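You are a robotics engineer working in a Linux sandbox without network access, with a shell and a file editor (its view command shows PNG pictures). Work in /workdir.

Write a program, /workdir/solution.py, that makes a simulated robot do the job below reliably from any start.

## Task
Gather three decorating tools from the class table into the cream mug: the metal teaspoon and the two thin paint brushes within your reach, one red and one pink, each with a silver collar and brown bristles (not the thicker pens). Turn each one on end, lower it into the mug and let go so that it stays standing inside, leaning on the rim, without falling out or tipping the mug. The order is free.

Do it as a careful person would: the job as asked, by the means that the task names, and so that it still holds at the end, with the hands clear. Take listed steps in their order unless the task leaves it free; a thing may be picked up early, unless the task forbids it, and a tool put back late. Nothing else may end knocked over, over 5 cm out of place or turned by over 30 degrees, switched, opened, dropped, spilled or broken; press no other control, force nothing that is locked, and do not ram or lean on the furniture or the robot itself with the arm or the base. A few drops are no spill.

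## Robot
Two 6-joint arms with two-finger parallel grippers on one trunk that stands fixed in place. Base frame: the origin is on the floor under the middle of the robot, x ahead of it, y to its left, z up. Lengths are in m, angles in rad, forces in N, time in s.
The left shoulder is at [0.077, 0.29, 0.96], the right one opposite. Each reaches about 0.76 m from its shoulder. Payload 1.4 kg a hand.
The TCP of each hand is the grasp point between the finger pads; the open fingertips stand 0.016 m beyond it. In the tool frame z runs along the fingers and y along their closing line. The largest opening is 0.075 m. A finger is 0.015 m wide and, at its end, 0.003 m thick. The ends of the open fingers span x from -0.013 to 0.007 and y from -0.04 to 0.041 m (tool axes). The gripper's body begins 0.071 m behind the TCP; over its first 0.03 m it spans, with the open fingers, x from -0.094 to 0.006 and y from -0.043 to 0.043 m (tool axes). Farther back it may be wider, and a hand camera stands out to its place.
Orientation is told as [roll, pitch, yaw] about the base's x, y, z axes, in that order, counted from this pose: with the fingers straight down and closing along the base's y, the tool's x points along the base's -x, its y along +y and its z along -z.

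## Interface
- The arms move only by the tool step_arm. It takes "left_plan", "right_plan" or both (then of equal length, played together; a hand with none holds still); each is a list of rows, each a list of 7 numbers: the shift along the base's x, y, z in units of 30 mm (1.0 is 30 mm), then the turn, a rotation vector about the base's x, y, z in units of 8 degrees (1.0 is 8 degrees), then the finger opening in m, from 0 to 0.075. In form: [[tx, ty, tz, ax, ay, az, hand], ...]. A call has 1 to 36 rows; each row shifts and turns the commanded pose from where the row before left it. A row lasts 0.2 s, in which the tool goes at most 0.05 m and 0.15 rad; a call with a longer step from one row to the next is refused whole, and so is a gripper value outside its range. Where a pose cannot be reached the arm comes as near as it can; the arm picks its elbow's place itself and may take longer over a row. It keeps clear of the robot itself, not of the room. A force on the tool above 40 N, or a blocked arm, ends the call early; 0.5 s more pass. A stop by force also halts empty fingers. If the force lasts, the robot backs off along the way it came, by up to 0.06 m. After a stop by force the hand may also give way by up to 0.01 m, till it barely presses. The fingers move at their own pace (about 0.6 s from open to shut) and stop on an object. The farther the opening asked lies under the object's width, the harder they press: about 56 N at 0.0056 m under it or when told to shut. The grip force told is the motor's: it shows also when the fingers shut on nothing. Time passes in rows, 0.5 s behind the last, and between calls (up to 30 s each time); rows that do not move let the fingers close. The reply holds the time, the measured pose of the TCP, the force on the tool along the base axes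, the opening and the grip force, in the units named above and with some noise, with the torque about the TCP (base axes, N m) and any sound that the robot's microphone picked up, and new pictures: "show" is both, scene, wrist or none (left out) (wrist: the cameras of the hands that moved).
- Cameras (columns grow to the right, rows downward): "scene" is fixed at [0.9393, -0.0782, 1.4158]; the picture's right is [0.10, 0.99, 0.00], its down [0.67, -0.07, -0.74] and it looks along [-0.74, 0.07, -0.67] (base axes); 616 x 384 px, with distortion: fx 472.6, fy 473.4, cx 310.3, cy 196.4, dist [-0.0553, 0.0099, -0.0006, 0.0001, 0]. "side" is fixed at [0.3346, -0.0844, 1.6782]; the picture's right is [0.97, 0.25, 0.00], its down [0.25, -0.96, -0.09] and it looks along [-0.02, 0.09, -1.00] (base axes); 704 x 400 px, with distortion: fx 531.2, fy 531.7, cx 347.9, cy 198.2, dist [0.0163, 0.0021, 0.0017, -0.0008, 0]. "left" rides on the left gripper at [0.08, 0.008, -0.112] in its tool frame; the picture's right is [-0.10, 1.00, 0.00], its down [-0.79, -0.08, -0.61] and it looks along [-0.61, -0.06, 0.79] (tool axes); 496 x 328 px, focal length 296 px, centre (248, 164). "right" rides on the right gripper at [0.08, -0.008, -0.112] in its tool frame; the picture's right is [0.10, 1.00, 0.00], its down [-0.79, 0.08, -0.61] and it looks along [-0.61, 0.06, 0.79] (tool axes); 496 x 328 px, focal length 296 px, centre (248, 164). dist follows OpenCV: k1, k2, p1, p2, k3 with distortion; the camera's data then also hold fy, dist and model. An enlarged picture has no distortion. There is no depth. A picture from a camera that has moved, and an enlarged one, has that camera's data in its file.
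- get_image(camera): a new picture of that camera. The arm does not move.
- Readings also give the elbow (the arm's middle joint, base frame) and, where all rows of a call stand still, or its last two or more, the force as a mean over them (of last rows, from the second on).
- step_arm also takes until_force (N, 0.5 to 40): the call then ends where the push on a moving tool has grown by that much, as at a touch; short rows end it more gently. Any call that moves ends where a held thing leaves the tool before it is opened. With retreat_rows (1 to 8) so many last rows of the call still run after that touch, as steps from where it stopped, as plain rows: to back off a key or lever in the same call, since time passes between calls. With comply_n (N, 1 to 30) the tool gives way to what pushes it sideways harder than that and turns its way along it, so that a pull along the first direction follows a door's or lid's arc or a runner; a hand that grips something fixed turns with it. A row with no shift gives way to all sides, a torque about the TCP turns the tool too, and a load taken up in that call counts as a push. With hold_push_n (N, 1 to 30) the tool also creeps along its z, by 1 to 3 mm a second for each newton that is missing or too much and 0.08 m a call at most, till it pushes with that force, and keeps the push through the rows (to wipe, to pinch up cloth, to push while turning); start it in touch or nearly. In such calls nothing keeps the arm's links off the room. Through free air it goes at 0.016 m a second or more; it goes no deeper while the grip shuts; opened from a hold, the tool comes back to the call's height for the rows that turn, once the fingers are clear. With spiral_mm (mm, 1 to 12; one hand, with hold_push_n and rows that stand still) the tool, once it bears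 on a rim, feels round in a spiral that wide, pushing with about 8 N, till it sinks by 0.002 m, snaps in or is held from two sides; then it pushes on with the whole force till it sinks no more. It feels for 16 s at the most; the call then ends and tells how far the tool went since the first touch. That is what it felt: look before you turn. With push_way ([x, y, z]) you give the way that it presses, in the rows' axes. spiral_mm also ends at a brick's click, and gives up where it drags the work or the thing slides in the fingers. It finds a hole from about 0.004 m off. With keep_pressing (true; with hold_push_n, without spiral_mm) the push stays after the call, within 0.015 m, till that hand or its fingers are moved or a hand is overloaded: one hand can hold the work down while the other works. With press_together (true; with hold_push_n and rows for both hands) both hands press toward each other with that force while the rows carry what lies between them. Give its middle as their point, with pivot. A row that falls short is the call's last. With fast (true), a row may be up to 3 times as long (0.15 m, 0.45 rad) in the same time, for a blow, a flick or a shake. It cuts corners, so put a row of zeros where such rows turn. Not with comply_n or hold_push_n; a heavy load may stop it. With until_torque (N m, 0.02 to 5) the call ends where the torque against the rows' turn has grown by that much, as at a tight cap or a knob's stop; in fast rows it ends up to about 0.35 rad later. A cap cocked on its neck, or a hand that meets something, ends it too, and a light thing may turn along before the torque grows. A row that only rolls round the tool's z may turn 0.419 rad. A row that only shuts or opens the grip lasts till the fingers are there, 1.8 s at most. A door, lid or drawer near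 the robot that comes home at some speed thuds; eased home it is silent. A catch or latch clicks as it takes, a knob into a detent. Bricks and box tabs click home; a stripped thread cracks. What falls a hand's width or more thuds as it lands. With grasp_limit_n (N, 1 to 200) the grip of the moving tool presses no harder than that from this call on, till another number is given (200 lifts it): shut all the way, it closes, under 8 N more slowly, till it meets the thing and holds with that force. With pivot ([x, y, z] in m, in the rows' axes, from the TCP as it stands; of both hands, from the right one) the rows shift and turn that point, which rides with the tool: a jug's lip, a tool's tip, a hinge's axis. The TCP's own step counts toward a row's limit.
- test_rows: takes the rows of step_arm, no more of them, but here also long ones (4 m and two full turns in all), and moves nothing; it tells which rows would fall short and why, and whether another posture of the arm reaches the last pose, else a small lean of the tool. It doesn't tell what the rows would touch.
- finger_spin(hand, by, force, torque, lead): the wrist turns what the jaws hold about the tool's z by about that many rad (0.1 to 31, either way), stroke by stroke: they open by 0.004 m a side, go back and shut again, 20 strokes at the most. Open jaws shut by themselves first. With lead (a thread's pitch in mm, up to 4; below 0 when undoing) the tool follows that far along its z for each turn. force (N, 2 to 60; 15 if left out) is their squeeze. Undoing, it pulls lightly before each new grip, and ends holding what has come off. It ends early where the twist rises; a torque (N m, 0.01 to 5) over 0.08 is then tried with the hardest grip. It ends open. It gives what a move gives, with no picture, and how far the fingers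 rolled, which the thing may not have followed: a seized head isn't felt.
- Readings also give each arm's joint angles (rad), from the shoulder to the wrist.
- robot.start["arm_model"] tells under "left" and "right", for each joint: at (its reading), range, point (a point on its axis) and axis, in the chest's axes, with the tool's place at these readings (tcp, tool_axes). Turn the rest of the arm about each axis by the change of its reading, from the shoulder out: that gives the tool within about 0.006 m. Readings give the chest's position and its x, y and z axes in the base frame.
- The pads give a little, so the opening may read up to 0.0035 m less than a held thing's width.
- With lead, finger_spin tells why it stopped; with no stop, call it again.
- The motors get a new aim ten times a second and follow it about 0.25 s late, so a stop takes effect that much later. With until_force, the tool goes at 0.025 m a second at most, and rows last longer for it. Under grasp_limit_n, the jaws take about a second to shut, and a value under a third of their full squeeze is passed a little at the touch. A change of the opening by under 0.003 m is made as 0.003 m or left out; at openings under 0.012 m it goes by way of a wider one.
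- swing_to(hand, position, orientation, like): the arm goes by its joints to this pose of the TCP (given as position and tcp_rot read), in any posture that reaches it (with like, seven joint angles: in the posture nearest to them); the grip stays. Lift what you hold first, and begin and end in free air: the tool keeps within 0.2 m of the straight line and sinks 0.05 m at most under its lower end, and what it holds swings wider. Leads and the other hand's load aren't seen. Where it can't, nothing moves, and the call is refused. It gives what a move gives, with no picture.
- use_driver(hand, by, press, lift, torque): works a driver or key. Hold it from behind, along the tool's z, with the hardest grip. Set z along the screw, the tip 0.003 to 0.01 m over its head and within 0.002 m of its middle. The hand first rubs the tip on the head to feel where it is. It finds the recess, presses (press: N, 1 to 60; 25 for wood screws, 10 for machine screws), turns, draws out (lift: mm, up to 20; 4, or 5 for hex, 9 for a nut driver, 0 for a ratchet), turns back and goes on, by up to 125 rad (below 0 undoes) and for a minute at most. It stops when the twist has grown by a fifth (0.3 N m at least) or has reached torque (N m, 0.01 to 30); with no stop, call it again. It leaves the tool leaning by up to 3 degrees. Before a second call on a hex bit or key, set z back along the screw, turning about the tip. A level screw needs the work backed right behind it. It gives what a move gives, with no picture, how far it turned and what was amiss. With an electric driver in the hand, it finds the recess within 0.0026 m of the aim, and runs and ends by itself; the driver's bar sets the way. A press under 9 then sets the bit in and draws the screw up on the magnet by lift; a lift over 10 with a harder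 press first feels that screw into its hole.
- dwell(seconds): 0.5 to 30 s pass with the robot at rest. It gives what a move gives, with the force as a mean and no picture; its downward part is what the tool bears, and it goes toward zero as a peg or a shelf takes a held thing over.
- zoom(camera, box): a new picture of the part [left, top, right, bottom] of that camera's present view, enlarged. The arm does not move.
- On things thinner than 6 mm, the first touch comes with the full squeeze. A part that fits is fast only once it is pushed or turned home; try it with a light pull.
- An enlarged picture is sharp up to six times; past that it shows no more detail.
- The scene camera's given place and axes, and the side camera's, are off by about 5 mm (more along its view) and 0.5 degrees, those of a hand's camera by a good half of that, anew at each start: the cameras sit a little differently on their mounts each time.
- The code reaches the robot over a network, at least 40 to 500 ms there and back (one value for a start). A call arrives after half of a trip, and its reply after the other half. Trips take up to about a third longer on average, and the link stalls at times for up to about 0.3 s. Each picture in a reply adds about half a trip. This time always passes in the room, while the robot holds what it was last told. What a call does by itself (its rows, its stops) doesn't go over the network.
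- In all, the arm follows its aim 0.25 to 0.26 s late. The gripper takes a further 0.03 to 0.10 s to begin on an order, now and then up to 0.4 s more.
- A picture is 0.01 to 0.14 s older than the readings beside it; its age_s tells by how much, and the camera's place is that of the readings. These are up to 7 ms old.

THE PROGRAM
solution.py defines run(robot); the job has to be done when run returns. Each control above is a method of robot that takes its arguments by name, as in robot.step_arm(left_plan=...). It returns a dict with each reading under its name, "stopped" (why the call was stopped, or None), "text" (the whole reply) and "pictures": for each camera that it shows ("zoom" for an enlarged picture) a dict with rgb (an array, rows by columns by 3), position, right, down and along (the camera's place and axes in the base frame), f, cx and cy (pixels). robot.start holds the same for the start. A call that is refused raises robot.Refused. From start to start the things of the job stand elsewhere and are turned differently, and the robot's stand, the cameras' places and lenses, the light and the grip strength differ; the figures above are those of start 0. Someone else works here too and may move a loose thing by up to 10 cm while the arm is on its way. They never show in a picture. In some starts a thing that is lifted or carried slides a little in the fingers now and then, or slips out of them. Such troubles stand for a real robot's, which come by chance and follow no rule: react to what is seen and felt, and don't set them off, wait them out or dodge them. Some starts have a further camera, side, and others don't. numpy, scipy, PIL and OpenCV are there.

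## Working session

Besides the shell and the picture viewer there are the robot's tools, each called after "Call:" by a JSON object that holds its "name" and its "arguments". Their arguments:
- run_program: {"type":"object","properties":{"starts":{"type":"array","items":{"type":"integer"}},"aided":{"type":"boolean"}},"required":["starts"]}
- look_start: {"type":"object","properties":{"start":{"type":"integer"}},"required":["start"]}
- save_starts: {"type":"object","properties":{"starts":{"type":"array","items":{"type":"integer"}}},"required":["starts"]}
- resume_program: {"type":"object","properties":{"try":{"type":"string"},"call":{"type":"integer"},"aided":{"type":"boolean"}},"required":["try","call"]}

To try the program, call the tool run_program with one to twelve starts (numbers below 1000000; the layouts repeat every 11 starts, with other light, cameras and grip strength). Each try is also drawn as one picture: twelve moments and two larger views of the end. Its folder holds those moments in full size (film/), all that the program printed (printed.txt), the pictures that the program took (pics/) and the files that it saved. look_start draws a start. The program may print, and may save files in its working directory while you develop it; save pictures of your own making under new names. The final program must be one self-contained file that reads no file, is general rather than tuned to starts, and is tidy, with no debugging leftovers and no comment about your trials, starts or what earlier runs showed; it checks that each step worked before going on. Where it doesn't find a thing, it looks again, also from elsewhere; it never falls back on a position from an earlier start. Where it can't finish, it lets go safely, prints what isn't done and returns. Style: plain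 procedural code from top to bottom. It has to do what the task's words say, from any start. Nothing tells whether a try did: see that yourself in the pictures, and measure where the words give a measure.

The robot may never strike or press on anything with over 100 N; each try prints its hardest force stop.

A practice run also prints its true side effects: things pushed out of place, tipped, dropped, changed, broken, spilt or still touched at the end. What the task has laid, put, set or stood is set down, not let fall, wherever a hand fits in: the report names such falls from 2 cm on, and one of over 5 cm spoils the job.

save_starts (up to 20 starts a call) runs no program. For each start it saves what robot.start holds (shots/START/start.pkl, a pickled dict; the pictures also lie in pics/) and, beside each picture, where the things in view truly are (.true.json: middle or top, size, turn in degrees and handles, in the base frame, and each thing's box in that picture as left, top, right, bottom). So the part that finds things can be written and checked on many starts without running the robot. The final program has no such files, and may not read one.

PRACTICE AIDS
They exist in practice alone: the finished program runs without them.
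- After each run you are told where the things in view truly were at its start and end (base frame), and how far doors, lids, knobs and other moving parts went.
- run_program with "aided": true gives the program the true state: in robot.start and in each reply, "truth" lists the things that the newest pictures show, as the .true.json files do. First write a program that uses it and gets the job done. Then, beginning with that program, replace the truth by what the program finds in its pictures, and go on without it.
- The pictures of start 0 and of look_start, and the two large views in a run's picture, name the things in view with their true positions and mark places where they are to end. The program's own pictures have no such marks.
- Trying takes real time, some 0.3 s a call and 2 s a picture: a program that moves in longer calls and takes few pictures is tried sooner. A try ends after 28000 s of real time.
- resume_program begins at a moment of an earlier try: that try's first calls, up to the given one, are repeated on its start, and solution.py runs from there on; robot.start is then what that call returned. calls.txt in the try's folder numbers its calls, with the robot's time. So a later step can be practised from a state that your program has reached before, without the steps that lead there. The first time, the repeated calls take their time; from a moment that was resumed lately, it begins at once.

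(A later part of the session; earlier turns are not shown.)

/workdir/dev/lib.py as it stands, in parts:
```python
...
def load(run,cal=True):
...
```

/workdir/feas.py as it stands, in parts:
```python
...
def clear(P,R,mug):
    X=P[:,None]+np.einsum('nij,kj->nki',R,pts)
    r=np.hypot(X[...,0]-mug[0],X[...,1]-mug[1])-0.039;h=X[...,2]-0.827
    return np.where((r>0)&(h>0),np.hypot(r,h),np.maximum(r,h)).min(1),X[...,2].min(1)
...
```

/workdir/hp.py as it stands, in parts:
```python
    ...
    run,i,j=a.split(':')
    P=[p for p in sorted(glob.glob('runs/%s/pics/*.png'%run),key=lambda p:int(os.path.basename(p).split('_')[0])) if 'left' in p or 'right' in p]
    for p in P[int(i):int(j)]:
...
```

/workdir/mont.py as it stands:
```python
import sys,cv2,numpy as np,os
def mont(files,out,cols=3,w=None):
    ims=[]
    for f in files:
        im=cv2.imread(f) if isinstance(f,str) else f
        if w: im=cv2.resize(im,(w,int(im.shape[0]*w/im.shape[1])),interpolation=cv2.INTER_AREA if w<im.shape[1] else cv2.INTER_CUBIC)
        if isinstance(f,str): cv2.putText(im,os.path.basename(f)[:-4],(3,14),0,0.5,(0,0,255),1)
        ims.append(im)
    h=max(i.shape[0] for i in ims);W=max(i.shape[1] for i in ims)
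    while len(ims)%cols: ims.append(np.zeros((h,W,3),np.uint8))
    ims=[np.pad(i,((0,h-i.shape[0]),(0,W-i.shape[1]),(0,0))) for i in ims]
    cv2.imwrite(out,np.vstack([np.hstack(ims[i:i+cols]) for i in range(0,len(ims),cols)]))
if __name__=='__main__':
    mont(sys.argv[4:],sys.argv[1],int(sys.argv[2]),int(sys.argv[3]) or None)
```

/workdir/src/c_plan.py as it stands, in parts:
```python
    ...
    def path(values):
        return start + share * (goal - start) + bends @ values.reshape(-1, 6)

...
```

```bash
cd /workdir && cat src/c_plan.py
```

```text
# ---------------------------------------------------------------- planning
# A tool is taken near one end, with the rest of it under the sloping side of the fingers,
# so that it hangs down when the hand comes to the mug from the side. A grip tells where
# the tool lies in the hand: its free end ("foot") and the way from there to its other end ("rise").

CROSSBAR = ([-0.03, -0.41, 0.83], [0.2, 0.41, 0.89])
CLUTTER_TOP = TABLE + 0.09
IN_VIEW = np.array([-0.04, 0.0, 0.13])
SEARCH_SPOTS = np.stack(grid([0.32, 0.48, 0.64], [-0.36, -0.12, 0.12, 0.36], [TABLE]), -1)
DROP = 0.005
AWKWARD, TOO_COSTLY = 8, 30

# Where a tool may be pinched: the distance from its tail (from its head if negative), the fingers'
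# openings on the way down and just before they close, the widths that a good grip reads, and how far
# the hand may be rolled before its higher finger passes over the tool.
HOLDS = {"handle": {"at": 0.028, "open": 0.024, "near": 0.013, "widths": (0.0055, 0.0095), "roll": 7},
         "bowl": {"at": -0.022, "open": 0.046, "near": 0.034, "widths": (0.024, 0.03), "roll": 10},
         "neck": {"at": 0.075, "open": 0.024, "near": 0.013, "widths": (0.001, 0.007), "roll": 35},
         "tail": {"at": 0.018, "open": 0.024, "near": 0.013, "widths": (0.0015, 0.0075), "roll": 14},
         "collar": {"at": -0.022, "open": 0.024, "near": 0.013, "widths": (0.002, 0.0075), "roll": 20},
         "belly": {"at": -0.045, "open": 0.024, "near": 0.013, "widths": (0.002, 0.0085), "roll": 27}}


def shortfall(gap, wanted):
    """0 where the gap is as wide as wanted, 1 where it is gone, and steeply more beyond."""
    return (np.maximum(wanted - gap, 0) / wanted) ** 2


def holds_of(name):
    """The holds by the tail, by the head and by the middle."""
    return ("handle", "bowl", "neck") if name == "teaspoon" else ("tail", "collar", "belly")


def standing_points(rig, lowest):
    """Points of the tools that already stand in the mug."""
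    points = np.zeros((0, 3))
    for name, tool in rig["standing"].items():
        tail, way = ends(name, rig["mug"] + tool["foot"], tool["rise"], tool["by_head"])
        aside = heading(np.arctan2(way[1], way[0]) + np.pi / 2) * (0.011 if name == "teaspoon" else 0)
        shaft = tail + np.linspace(0, LENGTH[name], 24)[:, None] * way
        points = np.vstack([points, shaft, shaft[-5] + aside, shaft[-5] - aside])
    return points[points[:, 2] > lowest]


def mug_top(rig):
    return standing_points(rig, MUG_RIM)[:, 2].max(initial=MUG_RIM)


def crowding(rig, hand, position, axes, opening):
    """Cost of poses for coming near the joints' limits, the trunk, the mug and what stands in it."""
    ring = rig["mug"] * [1, 1, 0]
    mug = np.concatenate([ring + MUG_OUTER * AROUND + height * UP for height in (MUG_RIM, MUG_RIM - 0.04)])
    handle = np.concatenate([ring + radius * AROUND[::2] + height * UP
                             for radius, height in ((0.058, HANDLE_TOP), (HANDLE_OUT, HANDLE_TOP - 0.018))])
    to_mug, to_tools, to_handle = (gap_to_hand(position, axes, opening, points).min(-1, initial=1)
                                   for points in (mug, standing_points(rig, MUG_RIM), handle))
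    to_trunk = gap_to_box(placed(position, axes, hand_points(opening)), *CROSSBAR).min(-1)
    return (np.minimum(shortfall(joint_room(joints_for(hand, position, axes)), 0.08), 2)
            + 8 * shortfall(to_trunk, 0.035) + 8 * shortfall(to_mug, 0.014) + 4 * shortfall(to_tools - 0.004, 0.016)
            + np.minimum(shortfall(to_handle, 0.012), 3))


def blocking(rig, points, spot):
    """Cost of sets of an arm's points for coming between the scene camera and a spot."""
    sight = rig["scene_at"] - spot
    share = np.clip((points - spot) @ sight / (sight @ sight), 0, 1)
    return np.minimum(shortfall(norm(points - spot - share[..., None] * sight).min(-1) - 0.05, 0.05), 1)


def headroom(points):
    """Height of points over the things on the table, which may be taller beside the work area."""
    return points[..., 2] - CLUTTER_TOP - 0.13 * soft(np.abs(points[..., 1]), 0.42, 0.52)


def parking_place(rig, hand):
    """Joint angles that keep the arm out of the other one's way and out of the scene camera's view."""
    usual = np.radians([68 * SIDE[hand], -5, 85, 65, 90, 0])
    swings = SIDE[hand] * np.arange(-60, 31, 15)
    changes = grid(swings, [-40, -30, -15, 0, 15, 30], [-45, -20, 0, 20, 40], [-30, 0], [0], [0])
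    q = usual + np.radians(np.stack(changes, -1))
    fingers_and_camera = placed(*tool_pose(hand, q), np.array([[0, 0, -0.02], [0.08, 0, -0.12]]))
    points = np.concatenate([arm_points(hand, q), fingers_and_camera], 1)
    hidden = np.mean([blocking(rig, points, spot) for spot in SEARCH_SPOTS], 0)
    in_front = np.minimum(points[..., 0] - 0.22, 0.5 - SIDE[hand] * points[..., 1]).max(1)
    cost = (20 * hidden + 0.3 * norm(q - usual) + 5 * shortfall(norm(points - rig["scene_at"]).min(1), 0.25)
            + 20 * np.maximum(in_front, 0) + 100 * np.maximum(CLUTTER_TOP + 0.2 - points[..., 2].min(1), 0))
    return q[cost.argmin()]


def pick_pose(pick):
    """The hand's pose with its fingertips on the table, and the grip that it gets there."""
    tail, way, by_head, tilt, roll = (pick[key] for key in ("tail", "way", "by_head", "tilt", "roll"))
    length, hold = LENGTH[pick["name"]], HOLDS[pick["hold"]]
    foot, rise = (tail, way) if by_head else (tail + length * way, -way)
    ahead = -np.sign(tilt) * rise
    axes = hand_axes(np.arctan2(ahead[1], ahead[0]), tilt, roll)
    position = tail + hold["at"] % length * way - axes @ [0.005 * np.sign(tilt), 0, 0.016]
    position -= (tail[2] - TABLE) * np.cross(ahead, axes[:, 1]) / np.cos(roll)
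    return position, axes, {"foot": (foot - position) @ axes, "rise": rise @ axes, "up": pick["up"] @ axes,
                            "by_head": by_head, "open": hold["open"]}


def hover_place(pick, axes):
    """Where the hand's camera has the whole tool in view before the fingers."""
    return middle_of(pick["name"], pick) - axes @ IN_VIEW


def nearest_joints(hand, position, axes):
    """Joint angles within their ranges for a pose; where it is out of reach, the hand keeps its height and leans."""
    q = joints_for(hand, position, axes)
    if joint_room(q) >= 0:
        return q

    def misfit(angles):
        place, turned = tool_pose(hand, angles)
        return np.r_[(place - position) * [10, 10, 100], (turned - axes).ravel()]

    return least_squares(misfit, np.clip(q, JOINT_LOW + 0.01, JOINT_HIGH - 0.01), bounds=(JOINT_LOW, JOINT_HIGH)).x


def insertion(rig, grip, axes, shift, heights):
    """The hand's places while the tool's foot sinks to each of the heights, its shaft staying inside the rim."""
    rise, heights = axes @ grip["rise"], np.asarray(heights)[:, None, None]
    slant = rise / rise[:, 2:] * [1, 1, 0]
    feet = rig["mug"] * [1, 1, 0] + shift + heights * UP - slant * np.maximum(MUG_RIM - heights, 0) / 2
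    return feet - axes @ grip["foot"], feet


def tangling(rig, feet, rises, half_width):
    """Cost of stances for coming near the mug's wall, or near the other tools while going in and tipping to the rim."""
    lean = norm(rises[:, :2])
    toward = rises * [1, 1, 0] / lean[:, None]
    at_rim = feet + rises * ((MUG_RIM - feet[:, 2]) / rises[:, 2])[:, None]
    outmost = np.maximum(norm((feet - rig["mug"])[:, :2]) + half_width, norm((at_rim - rig["mug"])[:, :2]) + 0.004)
    cost = 3 * shortfall(MUG_INNER - outmost, 0.016) + 4 * shortfall(lean, 0.25) * bool(rig["standing"])
    others = standing_points(rig, 0) - feet[:, None]
    to_go = MUG_INNER - 0.004 - np.sum((at_rim - rig["mug"]) * toward, 1)
    for share, weight in ((0, 2), (0.5, 1), (1, 1)):
        shaft = at_rim + share * to_go[:, None] * toward - feet
        apart = norm(np.cross(others, shaft[:, None])).min(-1, initial=1) / norm(shaft) - half_width - 0.004
        cost += weight * shortfall(apart, 0.014)
    landing = at_rim + to_go[:, None] * toward
    return cost + 4 * shortfall(norm(standing_points(rig, MUG_RIM) - landing[:, None]).min(-1, initial=1), 0.045)


def plan_release(rig, hand, name, grip):
    """The best way to stand a held tool in the mug: its cost, the hand's axes and the shift from the mug's middle."""
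    lean, toward, spin = np.radians(grid([5, 11, 17, 23], np.arange(0, 360, 30), np.arange(0, 360, 8)))
    upright = Rotation.align_vectors([UP], [grip["rise"]])[0].as_matrix()
    axes = turn(lean[:, None] * heading(toward + np.pi / 2)) @ turn(spin[:, None] * UP) @ upright
    heights = [MUG_FLOOR + DROP, MUG_RIM - 0.03, mug_top(rig) + 0.02]
    places, _ = insertion(rig, grip, axes, 0, heights)
    q = joints_for(hand, places, np.broadcast_to(axes, places.shape + (3,)))
    room = joint_room(q).min(0)
    hidden = sum(blocking(rig, arm_points(hand, q[stage]), rig["mug"] + (height - TABLE) * UP)
                 for stage, height in ((0, MUG_RIM), (2, MUG_RIM), (2, heights[2] + 0.05)))
    hidden += 3 * shortfall(side_on(rig["scene_at"], rig["mug"] + 0.18 * UP, axes @ grip["rise"]), 0.5)
    shifts = np.vstack([[0, 0, 0], 0.012 * AROUND[::6]])
    index, shift = grid(np.nonzero(room > 0)[0], np.arange(len(shifts)))
    if not len(index):
        return np.inf, None, None
    axes, shift = axes[index], shifts[shift]
    places, feet = insertion(rig, grip, axes, shift, heights)
    half_width = 0.012 if name == "teaspoon" and not grip["by_head"] else 0.004
    cost = (tangling(rig, feet[0], axes @ grip["rise"], half_width) + 2 * lean[index] + 20 * norm(shift)
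            + shortfall(room[index], 0.08) + hidden[index])
    best = np.argsort(cost)[:500]
    cost = cost[best] + sum(crowding(rig, hand, place[best], axes[best], grip["open"]) for place in places[:2])
    lowest = placed(places[0][best], axes[best], hand_points(0))[..., 2].min(1)
    cost += 4 * shortfall(lowest - TABLE - 0.03, 0.06)
    return cost.min(), axes[best[cost.argmin()]], shift[best[cost.argmin()]]


def pick_cost(rig, pick):
    """Cost of a pick for the poses that it goes through and for how securely it grips."""
    position, axes, grip = pick_pose(pick)
    hover = hover_place(pick, axes)
    places, axes = np.array([position, position + 0.04 * UP, (position + hover) / 2, hover]), np.array([axes] * 4)
    room = joint_room(joints_for(pick["hand"], places[:2], axes[:2])).min()
    if room < 0.02:
        return np.inf
    tilt, rolled = pick["tilt"], np.degrees(pick["roll"]) / HOLDS[pick["hold"]]["roll"]
    tilted = 10 * max(tilt - 0.3, 0) ** 2 if tilt > 0 else 1.5 + 20 * tilt ** 2
    insecure = 2.5 * rolled ** 2 + tilted + (pick["hold"] in ("bowl", "tail"))
    return crowding(rig, pick["hand"], places, axes, grip["open"]).max() + 6 * shortfall(room, 0.07) + insecure


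def pick_options(rig, name, pose, holds, spent):
    """Costs and picks for each hand, hold and tilt at its best roll, cheapest first; spent holds cost more."""
    options = []
    for hand in rig["hands"]:
        for by_head, hold in zip((False, True), holds):
            for tilt in np.radians([10, 17, 24, 31, 38, 45, -10, -17, -24]):
                picks = [dict(pose, name=name, hand=hand, hold=hold, by_head=by_head, tilt=tilt, roll=roll)
                         for roll in both_ways(np.radians(HOLDS[hold]["roll"]), 11)]
                costs = [pick_cost(rig, pick) for pick in picks]
                options.append((min(costs) + 2 * spent.count((hand, hold)), picks[np.argmin(costs)]))
    return sorted(options, key=lambda option: option[0])


def free_places(rig, name, tail, way):
    """Tails and ways near a lying tool where the table is bare."""
    view, length = calibrated(rig, rig["survey"]), LENGTH[name]
    colours = balanced(view)
    busy = np.maximum(soft(colours.min(2), -0.35, -0.6), soft(colours[..., 0] - colours[..., 2], 0.15, 0.3))
    x, y, angle = grid(both_ways(0.15, 11), both_ways(0.15, 11), both_ways(np.pi / 2, 11))
    ways = heading(np.arctan2(way[1], way[0]) + angle)
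    tails = tail + length / 2 * (way - ways) + np.c_[x, y, 0 * x]
    along, aside = grid(np.linspace(-0.015, length + 0.015, 18), both_ways(0.02, 7))
    points = tails[:, None] + along[:, None] * ways[:, None] + aside[:, None] * np.cross(UP, ways)[:, None]
    values, seen = sample(view, busy, points)
    own = norm(points - tail - np.clip((points - tail) @ way, 0, length)[..., None] * way) < 0.018
    blocked = np.where(own, 0, np.where(seen & past_mug(view, rig["mug"], points), values, 1)).mean(1) > 0.04
    blocked |= norm((points - rig["mug"])[..., :2]).min(1) < MUG_OUTER + 0.02
    return tails[~blocked], ways[~blocked]


def plan_shift(rig, name, pose, spent):
    """A pick by the middle that lays the tool down where it is easier to take, with the cost of both picks."""
    holds = holds_of(name)
    first_cost, first = pick_options(rig, name, pose, 2 * holds[2:], spent)[0]
    seconds = [dict(first, hand=hand, hold=hold, by_head=by_head, tilt=0.54, roll=0.0)
               for hand in rig["hands"] for by_head, hold in zip((False, True), holds)]
    releases = [plan_release(rig, second["hand"], name, pick_pose(second)[2])[0] for second in seconds]
    best, lowest = None, np.inf
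    for tail, way in zip(*free_places(rig, name, pose["tail"], pose["way"])):
        laid = {"tail": tail, "way": way}
        distance = norm(middle_of(name, laid) - middle_of(name, pose))
        cost = first_cost + pick_cost(rig, dict(first, **laid)) / 2 + 5 * distance
        if cost < lowest:
            cost += min(pick_cost(rig, dict(second, **laid)) + release for second, release in zip(seconds, releases))
        if cost < lowest:
            best, lowest = dict(first, laid=laid), cost
    return lowest, best


def plan_pick(rig, name, pose, spent):
    """The best pick for taking a lying tool to the mug, or else for laying it down nearer; None if there is none."""
    best, lowest = None, TOO_COSTLY
    for cost, pick in pick_options(rig, name, pose, holds_of(name)[:2], spent):
        if cost < lowest:
            cost += plan_release(rig, pick["hand"], name, pick_pose(pick)[2])[0]
        if cost < lowest:
            best, lowest = pick, cost
    if lowest > AWKWARD:
        cost, pick = plan_shift(rig, name, pose, spent)
        if cost + 3 < lowest:
            return pick
    return best


def gap_to_cylinder(points, centre, radius, top):
    out, above = norm(points[..., :2] - centre[:2]) - radius, points[..., 2] - top
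    return np.where((out > 0) & (above > 0), np.hypot(out, above), np.maximum(out, above))


def route(rig, hand, goal, load=None):
    """Joint waypoints to the goal that keep the hand and its load over the things on the table."""
    start = true_joints(rig, hand)
    body = hand_points(rig["opening"][hand])
    share = np.linspace(0, 1, 21)[:, None]
    bends = np.sin(np.pi * share * [1, 2, 3, 4])
    top = mug_top(rig) if rig["mug"] is not None else None

    def path(values):
        return start + share * (goal - start) + bends @ values.reshape(-1, 6)

    def misfit(values):
        q = path(values)
        points = placed(*tool_pose(hand, q), body if load is None else np.vstack([body, load]))
        gaps = [headroom(points), gap_to_box(points, *CROSSBAR) - 0.025]
        if top is not None:
            gaps.append(gap_to_cylinder(points, rig["mug"], 0.08, top))
        terms = [values * np.repeat([1, 2, 3, 4], 6), 100 * np.maximum(0.015 - np.min(gaps, -1), 0),
                 100 * np.minimum(joint_room(q), 0)]
        if load is not None:
            middle = points[:, len(body):].mean(1)
            terms.append(8 * (middle - middle[0] - share * (middle[-1] - middle[0])))
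        return np.concatenate([term.ravel() for term in terms])

    return path(least_squares(misfit, np.zeros(24), max_nfev=25).x)[1:]


def viewpoint(rig, hand, spot, roll=None):
    """Joint angles from which the hand's camera looks down on a spot, or None."""
    yaw, tilt, lean, distance = grid(np.radians(np.arange(0, 360, 12)), np.radians([-25, -15, -5, 5, 15, 25]),
                                     np.radians([-15, 0, 15]), [0.24, 0.29, 0.34])
    axes = hand_axes(yaw, tilt, lean)
    sight = axes @ [-0.45, 0, 0.893]
    position = spot - axes @ rig["mount"][hand][0] - distance[:, None] * sight
    q = joints_for(hand, position, axes)
    points = placed(position, axes, hand_points(WIDE_OPEN))
    free = (joint_room(q) > 0.03) & (headroom(points).min(1) > 0.04) & (gap_to_box(points, *CROSSBAR).min(1) > 0.04)
    if rig["mug"] is not None:
        free &= gap_to_cylinder(points, rig["mug"], 0.08, mug_top(rig)).min(1) > 0.025
    effort = np.abs(q[:, 5] - roll) if roll is not None else 0.1 * norm(q - true_joints(rig, hand))
    cost = effort + 5 * (1 + sight[:, 2]) + 2 * distance
    return q[free][cost[free].argmin()] if free.any() else None
```

```bash
cd /workdir && ls runs/028_start2000/pics | sort -n | grep png | sed -n 36,90p | tr '\n' ' '; cat > mz.py <<'EOF'
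# crops round the mug from an unaided run's pictures: mz.py run first last [half] [x y]
import sys,glob,json,os,numpy as np,cv2
from mont import mont
MUG={0:(0.427,-0.038),1:(0.346,-0.035),2:(0.448,0.021),3:(0.504,0.002),4:(0.427,-0.043),5:(0.531,-0.014),6:(0.454,-0.161),7:(0.525,-0.045),8:(0.417,-0.061),9:(0.521,-0.108),10:(0.376,-0.188)}
run=sys.argv[1];a,b=int(sys.argv[2]),int(sys.argv[3]);half=float(sys.argv[4]) if len(sys.argv)>4 else 0.13;S=int(os.environ.get('S',330))
m=MUG[int(run.split('start')[1])%11];out=[];group=[]
def crop(f):
    j=json.load(open(f[:-3]+'json'));im=cv2.imread(f);d=np.r_[m,0.84]-j['position'];z=d@j['along']
    c=np.array([d@j['right'],d@j['down']])*j['f']/z+[j['cx'],j['cy']];h=j['f']*half/z;k=S/2/h
    return cv2.warpAffine(im,np.array([[k,0,S/2-c[0]*k],[0,k,S/2-c[1]*k]]),(S,S),flags=cv2.INTER_AREA)
def flush():
    if group:
        im=np.max([crop(f) for f in group],0);cv2.putText(im,os.path.basename(group[0])[:-4],(3,16),0,0.6,(0,0,255),2);out.append(im);group.clear()
last=None
for p in sorted(glob.glob('runs/%s/pics/*.png'%run),key=lambda p:int(os.path.basename(p).split('_')[0])):
    n=int(os.path.basename(p).split('_')[0])
    if not a<=n<=b: continue
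    if 'zoom' in p:
        if last is not None and n>last+1: flush()
        group.append(p);last=n
    else:
        flush();im=cv2.imread(p);im=cv2.resize(im,(S,int(S*328/496)),interpolation=cv2.INTER_AREA);cv2.putText(im,os.path.basename(p)[:-4],(3,16),0,0.6,(0,0,255),2);out.append(im)
flush();mont(out,'v/m.png',4)
EOF
python3 mz.py 028_start2000 85 200
```

```text
078_zoom.png 079_zoom.png 080_zoom.png 081_zoom.png 082_zoom.png 085_right.png 088_right.png 091_right.png 094_right.png 108_zoom.png 109_zoom.png 113_zoom.png 114_zoom.png 117_zoom.png 118_zoom.png 122_zoom.png 123_zoom.png 127_right.png 130_zoom.png 131_zoom.png 132_zoom.png 133_zoom.png 134_zoom.png 135_zoom.png 136_zoom.png 137_zoom.png 138_zoom.png 141_right.png 144_right.png 158_zoom.png 159_zoom.png 167_zoom.png 168_zoom.png 169_zoom.png 170_zoom.png 171_zoom.png 172_zoom.png 173_zoom.png 174_zoom.png 175_zoom.png 178_right.png 180_right.png 182_right.png 184_right.png 188_left.png 190_left.png 192_left.png 194_left.png 198_right.png 200_right.png 204_left.png 207_right.png 210_right.png 213_left.png 216_left.png 
```

View /workdir/v/m.png

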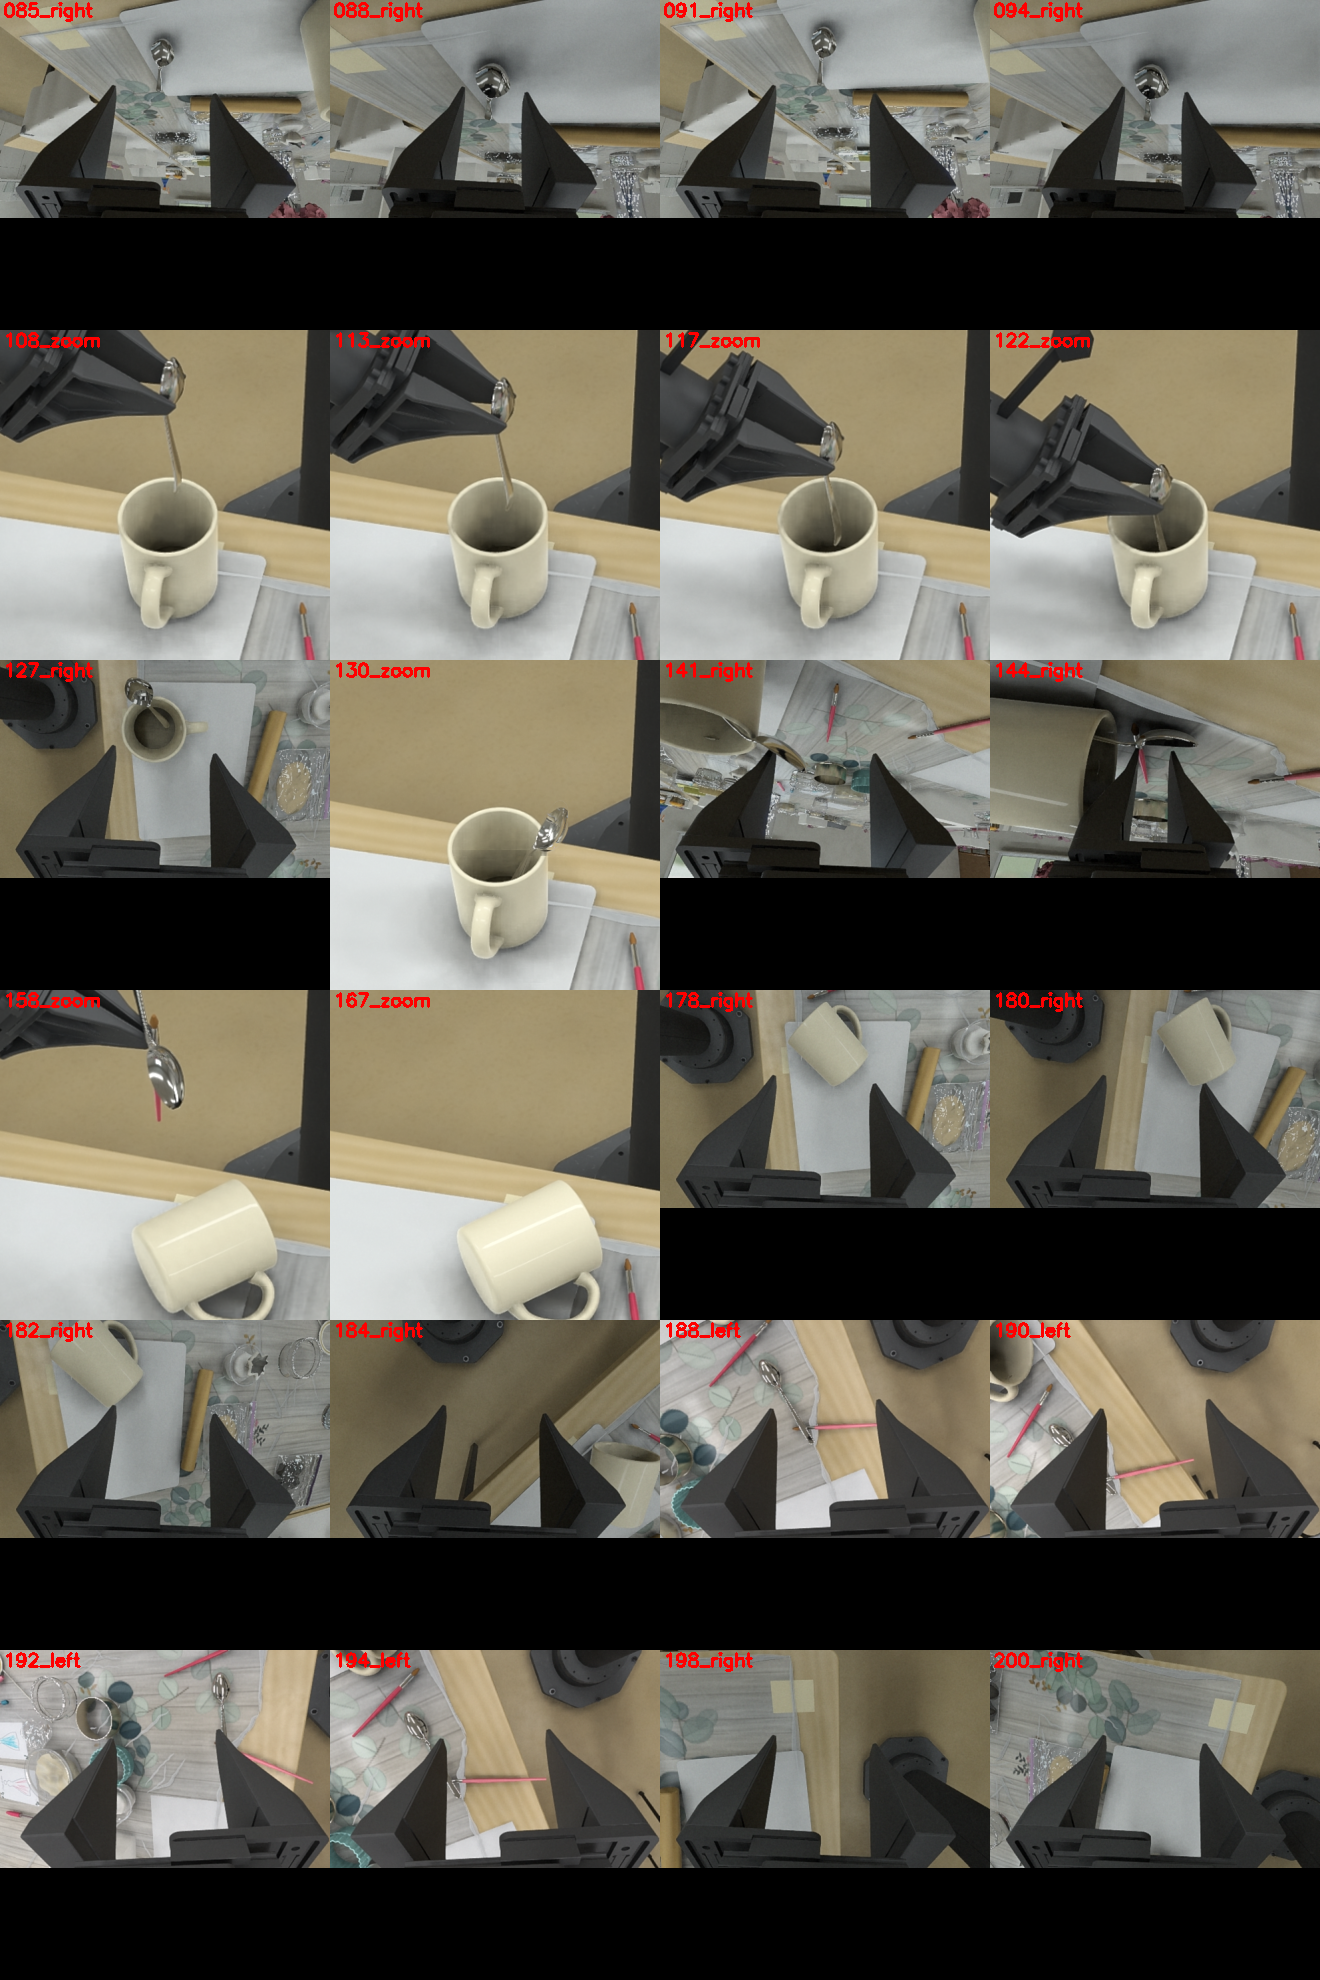

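```bash
cd /workdir && P=runs/028_start2000/pics; python3 mont.py v/m.png 2 660 $P/127_right.png $P/141_right.png $P/144_right.png $P/091_right.png; cat $P/141_right.json; echo; cat $P/144_right.json; echo; cat $P/127_right.json; echo; cat dev/trace.py; cat dev/record.py; cat dev/lib.py
```

```text
{"position": [0.3737, -0.0515, 0.8915], "right": [-0.4079, 0.8958, -0.1761], "down": [0.2471, 0.2941, 0.9233], "along": [0.879, 0.3331, -0.3413], "f": 295.7, "cx": 248.0, "cy": 164.0, "age_s": 0.049}
{"position": [0.4188, -0.031, 0.8163], "right": [-0.4153, 0.8985, -0.1419], "down": [0.2954, 0.2808, 0.9132], "along": [0.8604, 0.3373, -0.3821], "f": 295.7, "cx": 248.0, "cy": 164.0, "age_s": 0.043}
{"position": [0.5222, -0.0994, 1.0647], "right": [0.9981, 0.0374, 0.0478], "down": [0.0245, -0.9686, 0.2472], "along": [0.0555, -0.2455, -0.9678], "f": 295.7, "cx": 248.0, "cy": 164.0, "age_s": 0.045}
EV = []
_rig = {}
_line = []
def _flush():
    if _line: print(' '.join(_line)); _line.clear()
def _wrap(fname, after):
    f = globals()[fname]
    def g(*a, **k):
        r = f(*a, **k); after(r, *a, **k); return r
    globals()[fname] = g
def _ev(tag, **kw):
    rig = _rig['rig']
    EV.append(dict(tag=tag, call=len(LOG) - 1, error=rig["error"].copy(), mug=None if rig["mug"] is None else rig["mug"].copy(), standing=dict(rig["standing"]), **dict(_rig.get('now', {}), **kw)))
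_wrap('make_rig', lambda r, *a: _rig.update(rig=r))
def _planned(p, rig, name, *a):
    _flush()
    if p:
        _rig['now'] = dict(name=name, hand=p['hand'])
        _line.append('%s %s %s t%.0f r%.0f' % (name[:4], p['hand'][0], p['hold'], np.degrees(p['tilt']), np.degrees(p['roll'])))
_wrap('plan_pick', _planned)
def _refound(r, view, name, tail, way):
    near = view['tool'][0][2] < TABLE + 0.06
    _ev('near' if near else 'hover', tail=tail, way=way, found=r); _line.append('%s%.2f' % ('n' if near else 'h', r[1]))
_wrap('refind_lying', _refound)
def _opened(r, rig, hand, opening, **k):
    if opening == 0: _line.append('o%.1f' % (1000 * rig['reply'][hand + '_opening']))
_wrap('set_opening', _opened)
def _held(r, view, before, name, grip, pose, opening, mug):
    _ev('entry', grip=grip, found=r); _line.append('held%.2f d%.0f o%.1f' % (r[1], 1000 * norm(r[0]['foot'] - grip['foot']), 1000 * opening))
_wrap('find_held', _held)
def _watched(r, rig): _ev('watch', moved=r[1]); _line.append('m?' if r[1] is None else 'm%.0f' % (1000 * r[1]))
_wrap('watch_mug', _watched)
def _stood(r, views, mugs, name, expected):
    _ev('stand', name=name, found=r, expected=expected); _line.append('%s%d:%.2f' % (name[0].upper(), len(views), r[1]))
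_wrap('find_standing', _stood)
def _looked(r, rig, hand, spot, roll=None):
    if r is not None: _ev('cal' if roll is not None else 'above' if spot[2] > TABLE + 0.01 else 'search', hand=hand)
    if roll is None and spot[2] < TABLE + 0.01: _line.append('.')
_wrap('look_at', _looked)
_wrap('picture_table', lambda r, rig: _ev('scene'))
_wrap('calibrate', lambda r, rig, hand: r or _line.append('NOCAL ' + hand))
def _released(r, rig, pick):
    p, R = tool_pose(pick['hand'], true_joints(rig, pick['hand'])); _line.append('L%.0f' % np.degrees(np.arccos((R @ pick['grip']['rise'])[2])))
_wrap('let_go', _released)
_run = run
def run(robot):
    try: _run(robot)
    finally:
        _flush(); _pickle.dump((_rig['rig']['error'], _rig['rig']['doubt'], EV), open('cal.pkl', 'wb'))
_step = step
def step(rig, hand, rows, **options):
    r = _step(rig, hand, rows, **options)
    if r: _line.append('STOP(%s)' % str(r)[:40])
    return r
import pickle as _pickle, traceback as _tb, time as _time
_inner_run = run
LOG = []
class _Rec:
    def __init__(s, robot):
        s._r = robot; s.start = robot.start; s.Refused = robot.Refused
        LOG.append(('start', {}, robot.start))
    def __getattr__(s, name):
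        f = getattr(s._r, name)
        def call(**kw):
            r = f(**kw); LOG.append((name, kw, r))
            if r.get('stopped'): print('   [call %d %s stopped: %s]' % (len(LOG) - 1, name, r['stopped']))
            return r
        return call
def run(robot):
    t = _time.process_time()
    try: _inner_run(_Rec(robot))
    finally:
        print('cpu', round(_time.process_time() - t, 1))
        _pickle.dump(LOG, open('log.pkl', 'wb'))
import pickle,glob,sys,os,time,numpy as np,cv2
sys.path.insert(0,'/workdir')
from mont import mont
np.set_printoptions(precision=3,suppress=True,linewidth=200)
def load_src(g):
    for f in sorted(glob.glob('/workdir/src/*.py')): exec(compile(open(f).read(),f,'exec'),g)
load_src(globals())
class Fake:
    def __init__(s,start): s.start=start
def truth_of(reply):
    T={}
    for t in reply.get('truth') or []:
        if t['name'] in('paint brush','teaspoon','mug') and t['size'][0] in(0.136,0.156,0.14,0.116):
            k={0.136:'red',0.156:'pink',0.14:'spoon',0.116:'mug'}[t['size'][0]];u=heading(np.radians(t['yaw']));c=np.array(t['centre'])
            T[k]=(c-0.019*u if k=='mug' else c,u)
    return T
import feas
LAY=None
def layout(s):
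    global LAY
    if LAY is None:
        d=os.getcwd();os.chdir('/workdir');LAY=feas.layouts();os.chdir(d)
    return LAY[s%11]
def load(run,cal=True):
    log=pickle.load(open(f'/workdir/runs/{run}/log.pkl','rb'))
    rig=make_rig(Fake(log[0][2]))
    if cal and os.path.exists(f'/workdir/runs/{run}/cal.pkl'): rig['error'],rig['doubt']=pickle.load(open(f'/workdir/runs/{run}/cal.pkl','rb'))[:2]
    views=[]
    for i,(name,kw,r) in enumerate(log[1:],1):
        if 'left_joint angles' in r: rig['reply']=r
        for cam,p in (r.get('pictures') or {}).items():
            v=make_view(rig,kw['camera'] if cam=='zoom' else cam,p);v['call']=i;v['zoom']=cam=='zoom';v['reply']=rig['reply'];views.append(v)
    z=[]
    for name,kw,r in log[1:]:
        if name=='zoom': z.append(r['pictures']['zoom'])
        elif z: break
    rig['survey']=make_view(rig,'scene',stitched(z))
    rig['cast']['scene']=colour_cast([rig['survey']])
    for h in SIDE:
        vs=[v for v in views if v['camera']==h and not v['zoom']][:3]
        if vs: rig['cast'][h]=colour_cast(vs)
    for v in views: v['cast']=rig['cast'].get(v['camera'])
    return rig,views,log
def bgr(x): return np.ascontiguousarray(np.clip(x[...,::-1],0,255).astype(np.uint8))
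def zoom_views(rig, log):
    """call -> stitched scene view (keyed by the last call of each run of zooms), with the reply before it"""
    out={};z=[];reply=log[0][2]
    for i,(name,kw,r) in enumerate(log[1:]+[('end',{}, {})],1):
        if name=='zoom' and kw['camera']=='scene': z.append(r['pictures']['zoom']);tr=r.get('truth');continue
        if z: v=make_view(rig,'scene',stitched(z));v['reply']=reply;v['truth']=tr;v['call']=i-1;out[i-1]=v;z=[]
        if 'left_joint angles' in r: reply=r
    return out
def draw_line(im,view,a,b,col,k=1):
    p=project(view,np.array([a,b]))*k
    cv2.line(im,tuple(p[0].astype(int)),tuple(p[1].astype(int)),col,1,cv2.LINE_AA);cv2.circle(im,tuple(p[0].astype(int)),3,col,1)
def events(run): return pickle.load(open(f'/workdir/runs/{run}/cal.pkl','rb'))[2]
KEY={'teaspoon':0.14,'red brush':0.136,'pink brush':0.156,'mug':0.116}
def true_thing(reply,name):
    for t in reply.get('truth') or []:
        if t['name']=={'teaspoon':'teaspoon','mug':'mug'}.get(name,'paint brush') and abs(max(t['size'])-KEY[name])<0.0015 and (name!='mug' or abs(t['centre'][2]-0.779)<0.01): return t
```

View /workdir/v/m.png

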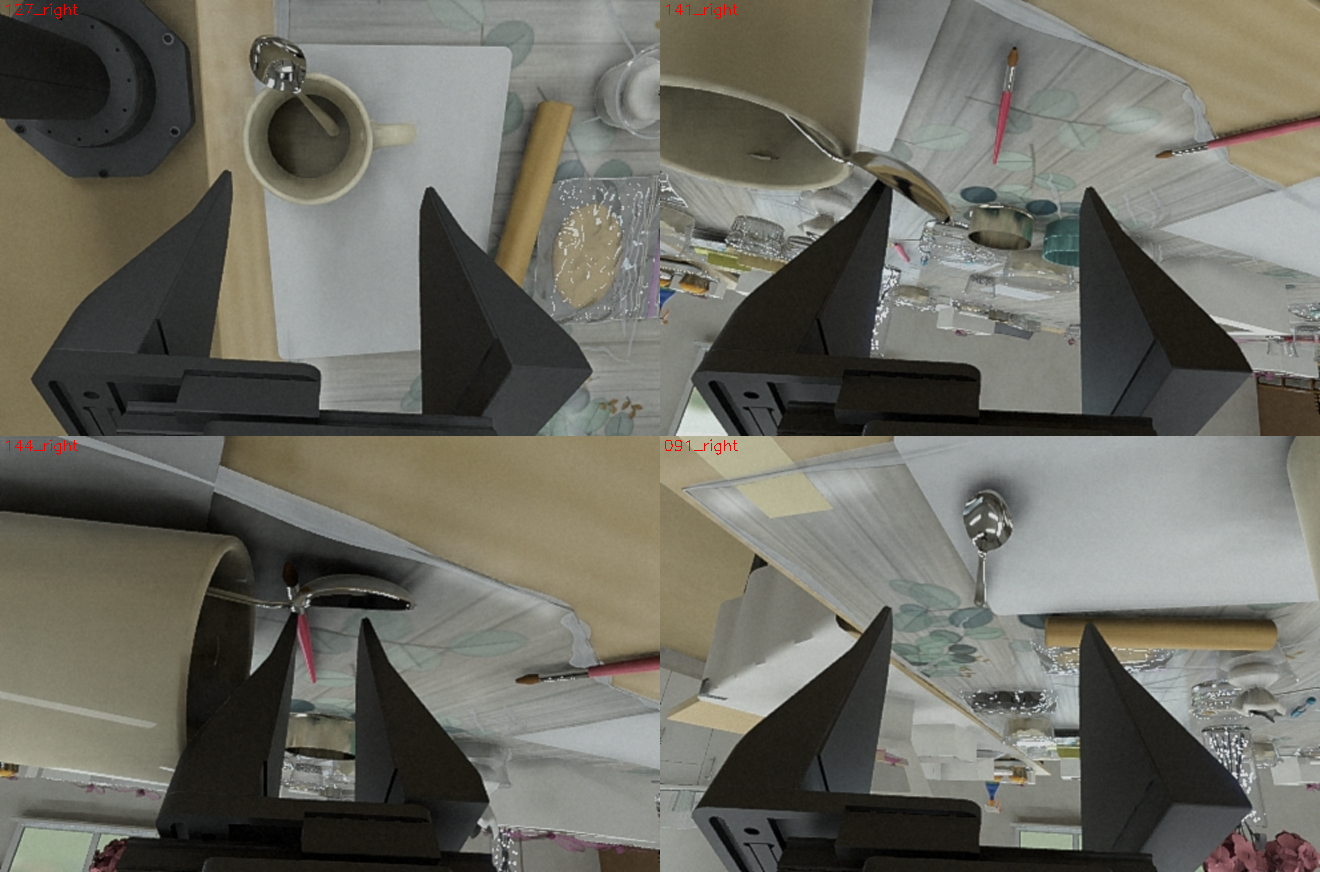

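```bash
cd /workdir && sed -n 156,205p solution.py; sed -n 410,457p solution.py; sed -n 653,795p solution.py
```

```text
# ---------------------------------------------------------- the hand's shape
# In the tool frame. The fingers are wedges: straight on the camera's side, sloping on the other.

FINGER_EDGE = np.array([[0.006, 0.016], [0.006, 0.0], [0.006, -0.015], [0.006, -0.03], [0.006, -0.045],
                        [-0.006, 0.016], [-0.014, 0.008], [-0.022, 0.0], [-0.032, -0.01], [-0.042, -0.02],
                        [-0.054, -0.03], [-0.072, -0.043], [-0.097, -0.051]])
CARRIAGE = np.stack(grid([-0.097, -0.065, -0.03, 0.006], [-0.046, -0.023, 0.0, 0.023, 0.046], [-0.056, -0.085]), -1)
CAMERA_MOUNT = np.array([[0.03, 0.0, -0.118], [0.055, 0.0, -0.118], [0.075, 0.0, -0.118], [0.088, 0.0, -0.138]]
                        + [[x, y, z] for x, z in ((0.088, -0.107), (0.104, -0.123)) for y in (-0.02, 0.0, 0.02)])
WRIST = np.stack(grid([-0.075, -0.044, -0.013], [-0.03, 0.03], [-0.12, -0.16, -0.2]), -1)
WIDE_OPEN = 0.075


def finger_thickness(z):
    return np.interp(z, [-0.043, -0.009, 0.016], [0.027, 0.007, 0.003])


def finger_points(opening, sign):
    x, z = FINGER_EDGE.T
    faces = [np.stack([x, sign * (opening / 2 + share * finger_thickness(z)), z], -1) for share in (0, 1)]
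    return np.concatenate(faces)


def hand_points(opening):
    return np.concatenate([finger_points(opening, 1), finger_points(opening, -1), CARRIAGE, CAMERA_MOUNT, WRIST])


def gap_to_box(points, low, high):
    outside = np.maximum(np.subtract(low, points), np.subtract(points, high))
    return norm(np.maximum(outside, 0)) + np.minimum(outside.max(-1), 0)


def gap_to_hand(position, axes, opening, points):
    """Distance of each of the points from the solid hand, for a batch of poses."""
    local = (points - position[..., None, :]) @ axes
    x, y, z = np.moveaxis(local, -1, 0)
    slope = np.interp(z, FINGER_EDGE[:4:-1, 1], FINGER_EDGE[:4:-1, 0])
    beside = np.abs(y) - opening / 2 - finger_thickness(z)
    fingers = np.max([z - 0.016, -0.056 - z, x - 0.006, 0.7 * (slope - x), beside], 0)
    boxes = [gap_to_box(local, part.min(0), part.max(0)) for part in (CARRIAGE, CAMERA_MOUNT, WRIST)]
    return np.min([fingers] + boxes, 0)


def placed(position, axes, points):
    """Points of the tool frame in the base frame, for a batch of poses."""
    return position[..., None, :] + points @ np.swapaxes(axes, -1, -2)




# ------------------------------------------------------------------ motion

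ROW_SHIFT, ROW_TURN = 0.03, np.radians(8)


def still(opening):
    return [0.0] * 6 + [opening]


def step(rig, hand, rows, **options):
    """Play rows on one arm; gives the reason for a stop, or None."""
    rows = np.array(rows, float).tolist()
    for first in range(0, len(rows), 36):
        try:
            rig["reply"] = rig["robot"].step_arm(**{hand + "_plan": rows[first:first + 36]}, **options)
        except rig["robot"].Refused as refusal:
            return f"the move was refused: {refusal}"
        if rig["reply"]["stopped"]:
            return rig["reply"]["stopped"]
    return None


def turns_between(axes):
    return Rotation.from_matrix(axes[1:] @ np.swapaxes(axes[:-1], 1, 2)).as_rotvec()


def follow(rig, hand, waypoints, pace=0.04, **options):
    """Move through true joint positions, by at most pace metres a row."""
    corners = np.vstack([true_joints(rig, hand), waypoints])
    path = np.concatenate([np.linspace(a, b, 30) for a, b in zip(corners, corners[1:])])
    positions, axes = tool_pose(hand, path)
    effort = np.maximum(norm(np.diff(positions, axis=0)) / pace, norm(turns_between(axes)) / min(5 * pace, 0.13))
    progress = np.r_[0, np.cumsum(effort)]
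    marks = np.linspace(0, progress[-1], int(progress[-1]) + 2)
    path = np.stack([np.interp(marks, progress, joint) for joint in path.T], -1)
    positions, axes = tool_pose(hand, path - rig["error"][JOINT_ERROR[hand]])
    openings = np.full(len(path) - 1, rig["opening"][hand])
    rows = np.c_[np.diff(positions, axis=0) / ROW_SHIFT, turns_between(axes) / ROW_TURN, openings]
    return step(rig, hand, rows, **options)


def set_opening(rig, hand, opening):
    rig["opening"][hand] = opening
    return step(rig, hand, [still(opening)] * 2)




# ------------------------------------------------------------- seeing the mug

MUG_FLOOR, MUG_RIM, MUG_INNER, MUG_OUTER = TABLE + 0.009, TABLE + 0.097, 0.035, 0.039
HANDLE_TOP, HANDLE_OUT = TABLE + 0.086, 0.077
AROUND = heading(np.radians(np.arange(0, 360, 10)))


def cream_marks(view):
    """Maps of the brightness, of how well the colour fits the mug's glaze, and of that or else a glare."""
    red, green, blue = balanced(view).transpose(2, 0, 1)
    warm, yellow = blur(red - green, 1), blur(green - blue, 1)
    cream = soft(yellow, 0.03, 0.08) * soft(yellow, 0.28, 0.22) * soft(warm, -0.05, -0.01) * soft(warm, 0.13, 0.09)
    return np.dstack([green, cream, np.maximum(cream, soft(blur(view["rgb"].max(2), 1), 215, 240))]).astype(np.float32)


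def find_mug(view, centre, half):
    """The mug within a square, by its bright rim round a shaded inside and by its wall: its place and its likeness."""
    marks = cream_marks(view)

    def score(values):
        middles = np.c_[values, np.full(len(values), MUG_RIM)][:, None]
        (rim, rim_seen), (wall, seen), (deep, _) = (sample(view, marks, middles + radius * AROUND)
                                                    for radius in (0.037, 0.0325, 0.026))
        evidence = np.tanh(np.maximum(rim[..., 0] - wall[..., 0], 0) / 0.25) * np.maximum(wall[..., 1], deep[..., 1])
        outside = middles + (0.036 * AROUND - np.array([0.025, 0.045, 0.065, 0.085])[:, None, None] * UP).reshape(-1, 3)
        glaze, glaze_seen = sample(view, marks, outside)
        sight = view["at"] - outside
        facing = soft(np.sum(sight * np.tile(AROUND, (4, 1)), -1) / norm(sight), 0.2, 0.4)
        bare = np.sum(facing * np.where(glaze_seen, 1 - glaze[..., 2], 0.6), 1) / (facing.sum(1) + 1)
        return np.where(rim_seen & seen, evidence, 0.15).mean(1) * (1 - 0.6 * bare)

    points = plane_points(centre, half, 0.003, MUG_RIM)
    inside, seen = sample(view, marks, points)
    likely = (cv2.dilate(blur(inside[..., 1] * seen, 4), disc(5)) > 0.3) & within_reach(points)
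    if not likely.any():
        return None, 0.0
    values, best = best_fit(score, points[likely][:, :2], [0.0015, 0.0015])
    return np.r_[values, TABLE], best


# ------------------------------------------- seeing tools in the hand and the mug

def past_mug(view, mug, points):
    """Which of the points the mug's wall does not hide."""
    if mug is None:
        return True
    rays = view["at"] - points
    at_rim = points + rays * (np.maximum(MUG_RIM - points[..., 2], 0) / rays[..., 2])[..., None]
    inside = norm((points - mug)[..., :2]) < MUG_OUTER
    return (points[..., 2] > MUG_RIM) | (inside == (norm((at_rim - mug)[..., :2]) < MUG_OUTER - 0.004 * inside))


def without(view, points):
    """The view with the part masked that a solid body round the points covers."""
    outline = cv2.convexHull(project(view, points).astype(np.int32))
    return dict(view, clear=cv2.fillConvexPoly(view["clear"].copy(), outline, 0))


def side_on(eye, spots, ways):
    """How much of their length tools show to a camera: 0 when they point at it, 1 when they lie across its view."""
    return norm(np.cross(ways, eye - spots)) / norm(eye - spots)


def ends(name, foot, rise, head_up):
    """Tail and way of a tool that is given by its lower end."""
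    return (foot, rise) if head_up else (foot + LENGTH[name] * rise, -rise)


def find_held(view, before, name, grip, pose, opening, mug):
    """The grip that a view shows, as the tool may have slid and turned between the pads, and its likeness."""
    position, axes = pose
    view = with_marks(view, position, before)
    pinched = grip["foot"] + (LENGTH[name] - 0.02) * grip["rise"]
    spread = np.array([0.7, 0.06, 0.025, 0.025])
    for part in (finger_points(opening, 1), finger_points(opening, -1), CARRIAGE, WRIST):
        if norm(placed(position, axes, part).mean(0) - view["at"]) < norm(position - view["at"]) + 0.01:
            view = without(view, placed(position, axes, part))

    def grips(values):
        swing = turn(values[:, :1] * [0, 1, 0])
        rise, up = swing @ grip["rise"], swing @ grip["up"]
        held_at = pinched + values[:, 2:3] * [0, 1, 0] + values[:, 3:] * up
        return held_at - (LENGTH[name] - 0.02 + values[:, 1:2]) * rise, rise, up

    def score(values):
        foot, rise, up = (vector @ axes.T for vector in grips(values))
        found = likeness(view, name, *ends(name, position + foot, rise, grip["by_head"]), up, mug)
        return found / (1 + norm(values / spread) ** 2)

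    guesses = np.stack(grid(both_ways(1.5, 101), both_ways(0.03, 11), both_ways(0.009, 7), both_ways(0.009, 7)), -1)
    values, best = best_fit(score, guesses, [0.015, 0.002, 0.001, 0.001])
    foot, rise, up = grips(values[None])
    return dict(grip, foot=foot[0], rise=rise[0], up=up[0]), best * (1 + norm(values / spread) ** 2)


def rim_cover(view, mug, angles):
    """How surely something dark covers the bright rim in each of the directions, seen from above."""
    around = np.radians(np.arange(0, 360, 3))
    ring = mug + (MUG_RIM - TABLE) * UP + np.array([0.036, 0.037, 0.038])[:, None, None] * heading(around)
    colours, seen = sample(view, balanced(view), ring)
    light = colours[..., 1].max(0)
    cover = np.where(seen.all(0), soft(np.median(light) - light, 0.12, 0.33), 0.3)
    return np.interp(angles, around, np.max([np.roll(cover, shift) for shift in range(-3, 4)], 0), period=2 * np.pi)


def leaning(feet, toward, out):
    """Feet and rises, counted from the mug's place, of tools that lean on the rim in the given directions."""
    feet = np.c_[feet, np.full(len(feet), MUG_FLOOR + 0.002 - TABLE)]
    rises = (MUG_RIM - TABLE) * UP + out * heading(toward) - feet
    return feet, rises / norm(rises)[:, None]


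def find_standing(views, mugs, name, expected):
    """The tool in the mug, from views with the mug's place in each: how it leans on the rim, and its likeness."""
    views = [with_marks(view, mug + 0.06 * UP) for view, mug in zip(views, mugs)]
    angles = np.radians(np.arange(0, 360, 5))
    cover = np.ones(len(angles))
    if name == "teaspoon" and views[-1]["camera"] != "scene":
        cover = rim_cover(views[-1], mugs[-1], angles)

    def seen(values):
        feet, rises = leaning(values[:, :2], values[:, 2], values[:, 3:4])
        ups = np.cross(rises, heading(values[:, 2] + np.pi / 2 * values[:, 4]))
        ups /= norm(ups)[:, None]
        found = [likeness(view, name, *ends(name, mug + feet, rises, expected["by_head"]), ups, mug)
                 * soft(side_on(view["at"], mug + feet, rises), 0.03, 0.15)
                 for view, mug in zip(views, mugs)]
        possible = (norm(values[:, :2]) < MUG_INNER) & (np.abs(values[:, 3] - 0.03) < 0.01)
        return np.mean(found, 0) * np.interp(values[:, 2], angles, cover, period=2 * np.pi) * possible, feet, rises

    def score(values):
        found, _, rises = seen(values)
        return found / (1 + norm(rises - expected["rise"]) ** 2)

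    across = both_ways(0.03, 11)
    guesses = np.stack(grid(across, across, angles, [0.03], range(4 if name == "teaspoon" else 1)), -1)
    values, _ = best_fit(score, guesses[norm(guesses[:, :2]) < MUG_INNER], [0.002, 0.002, 0.04, 0.002, 0])
    found, feet, rises = seen(values[None])
    return dict(expected, foot=feet[0], rise=rises[0]), found[0]
```

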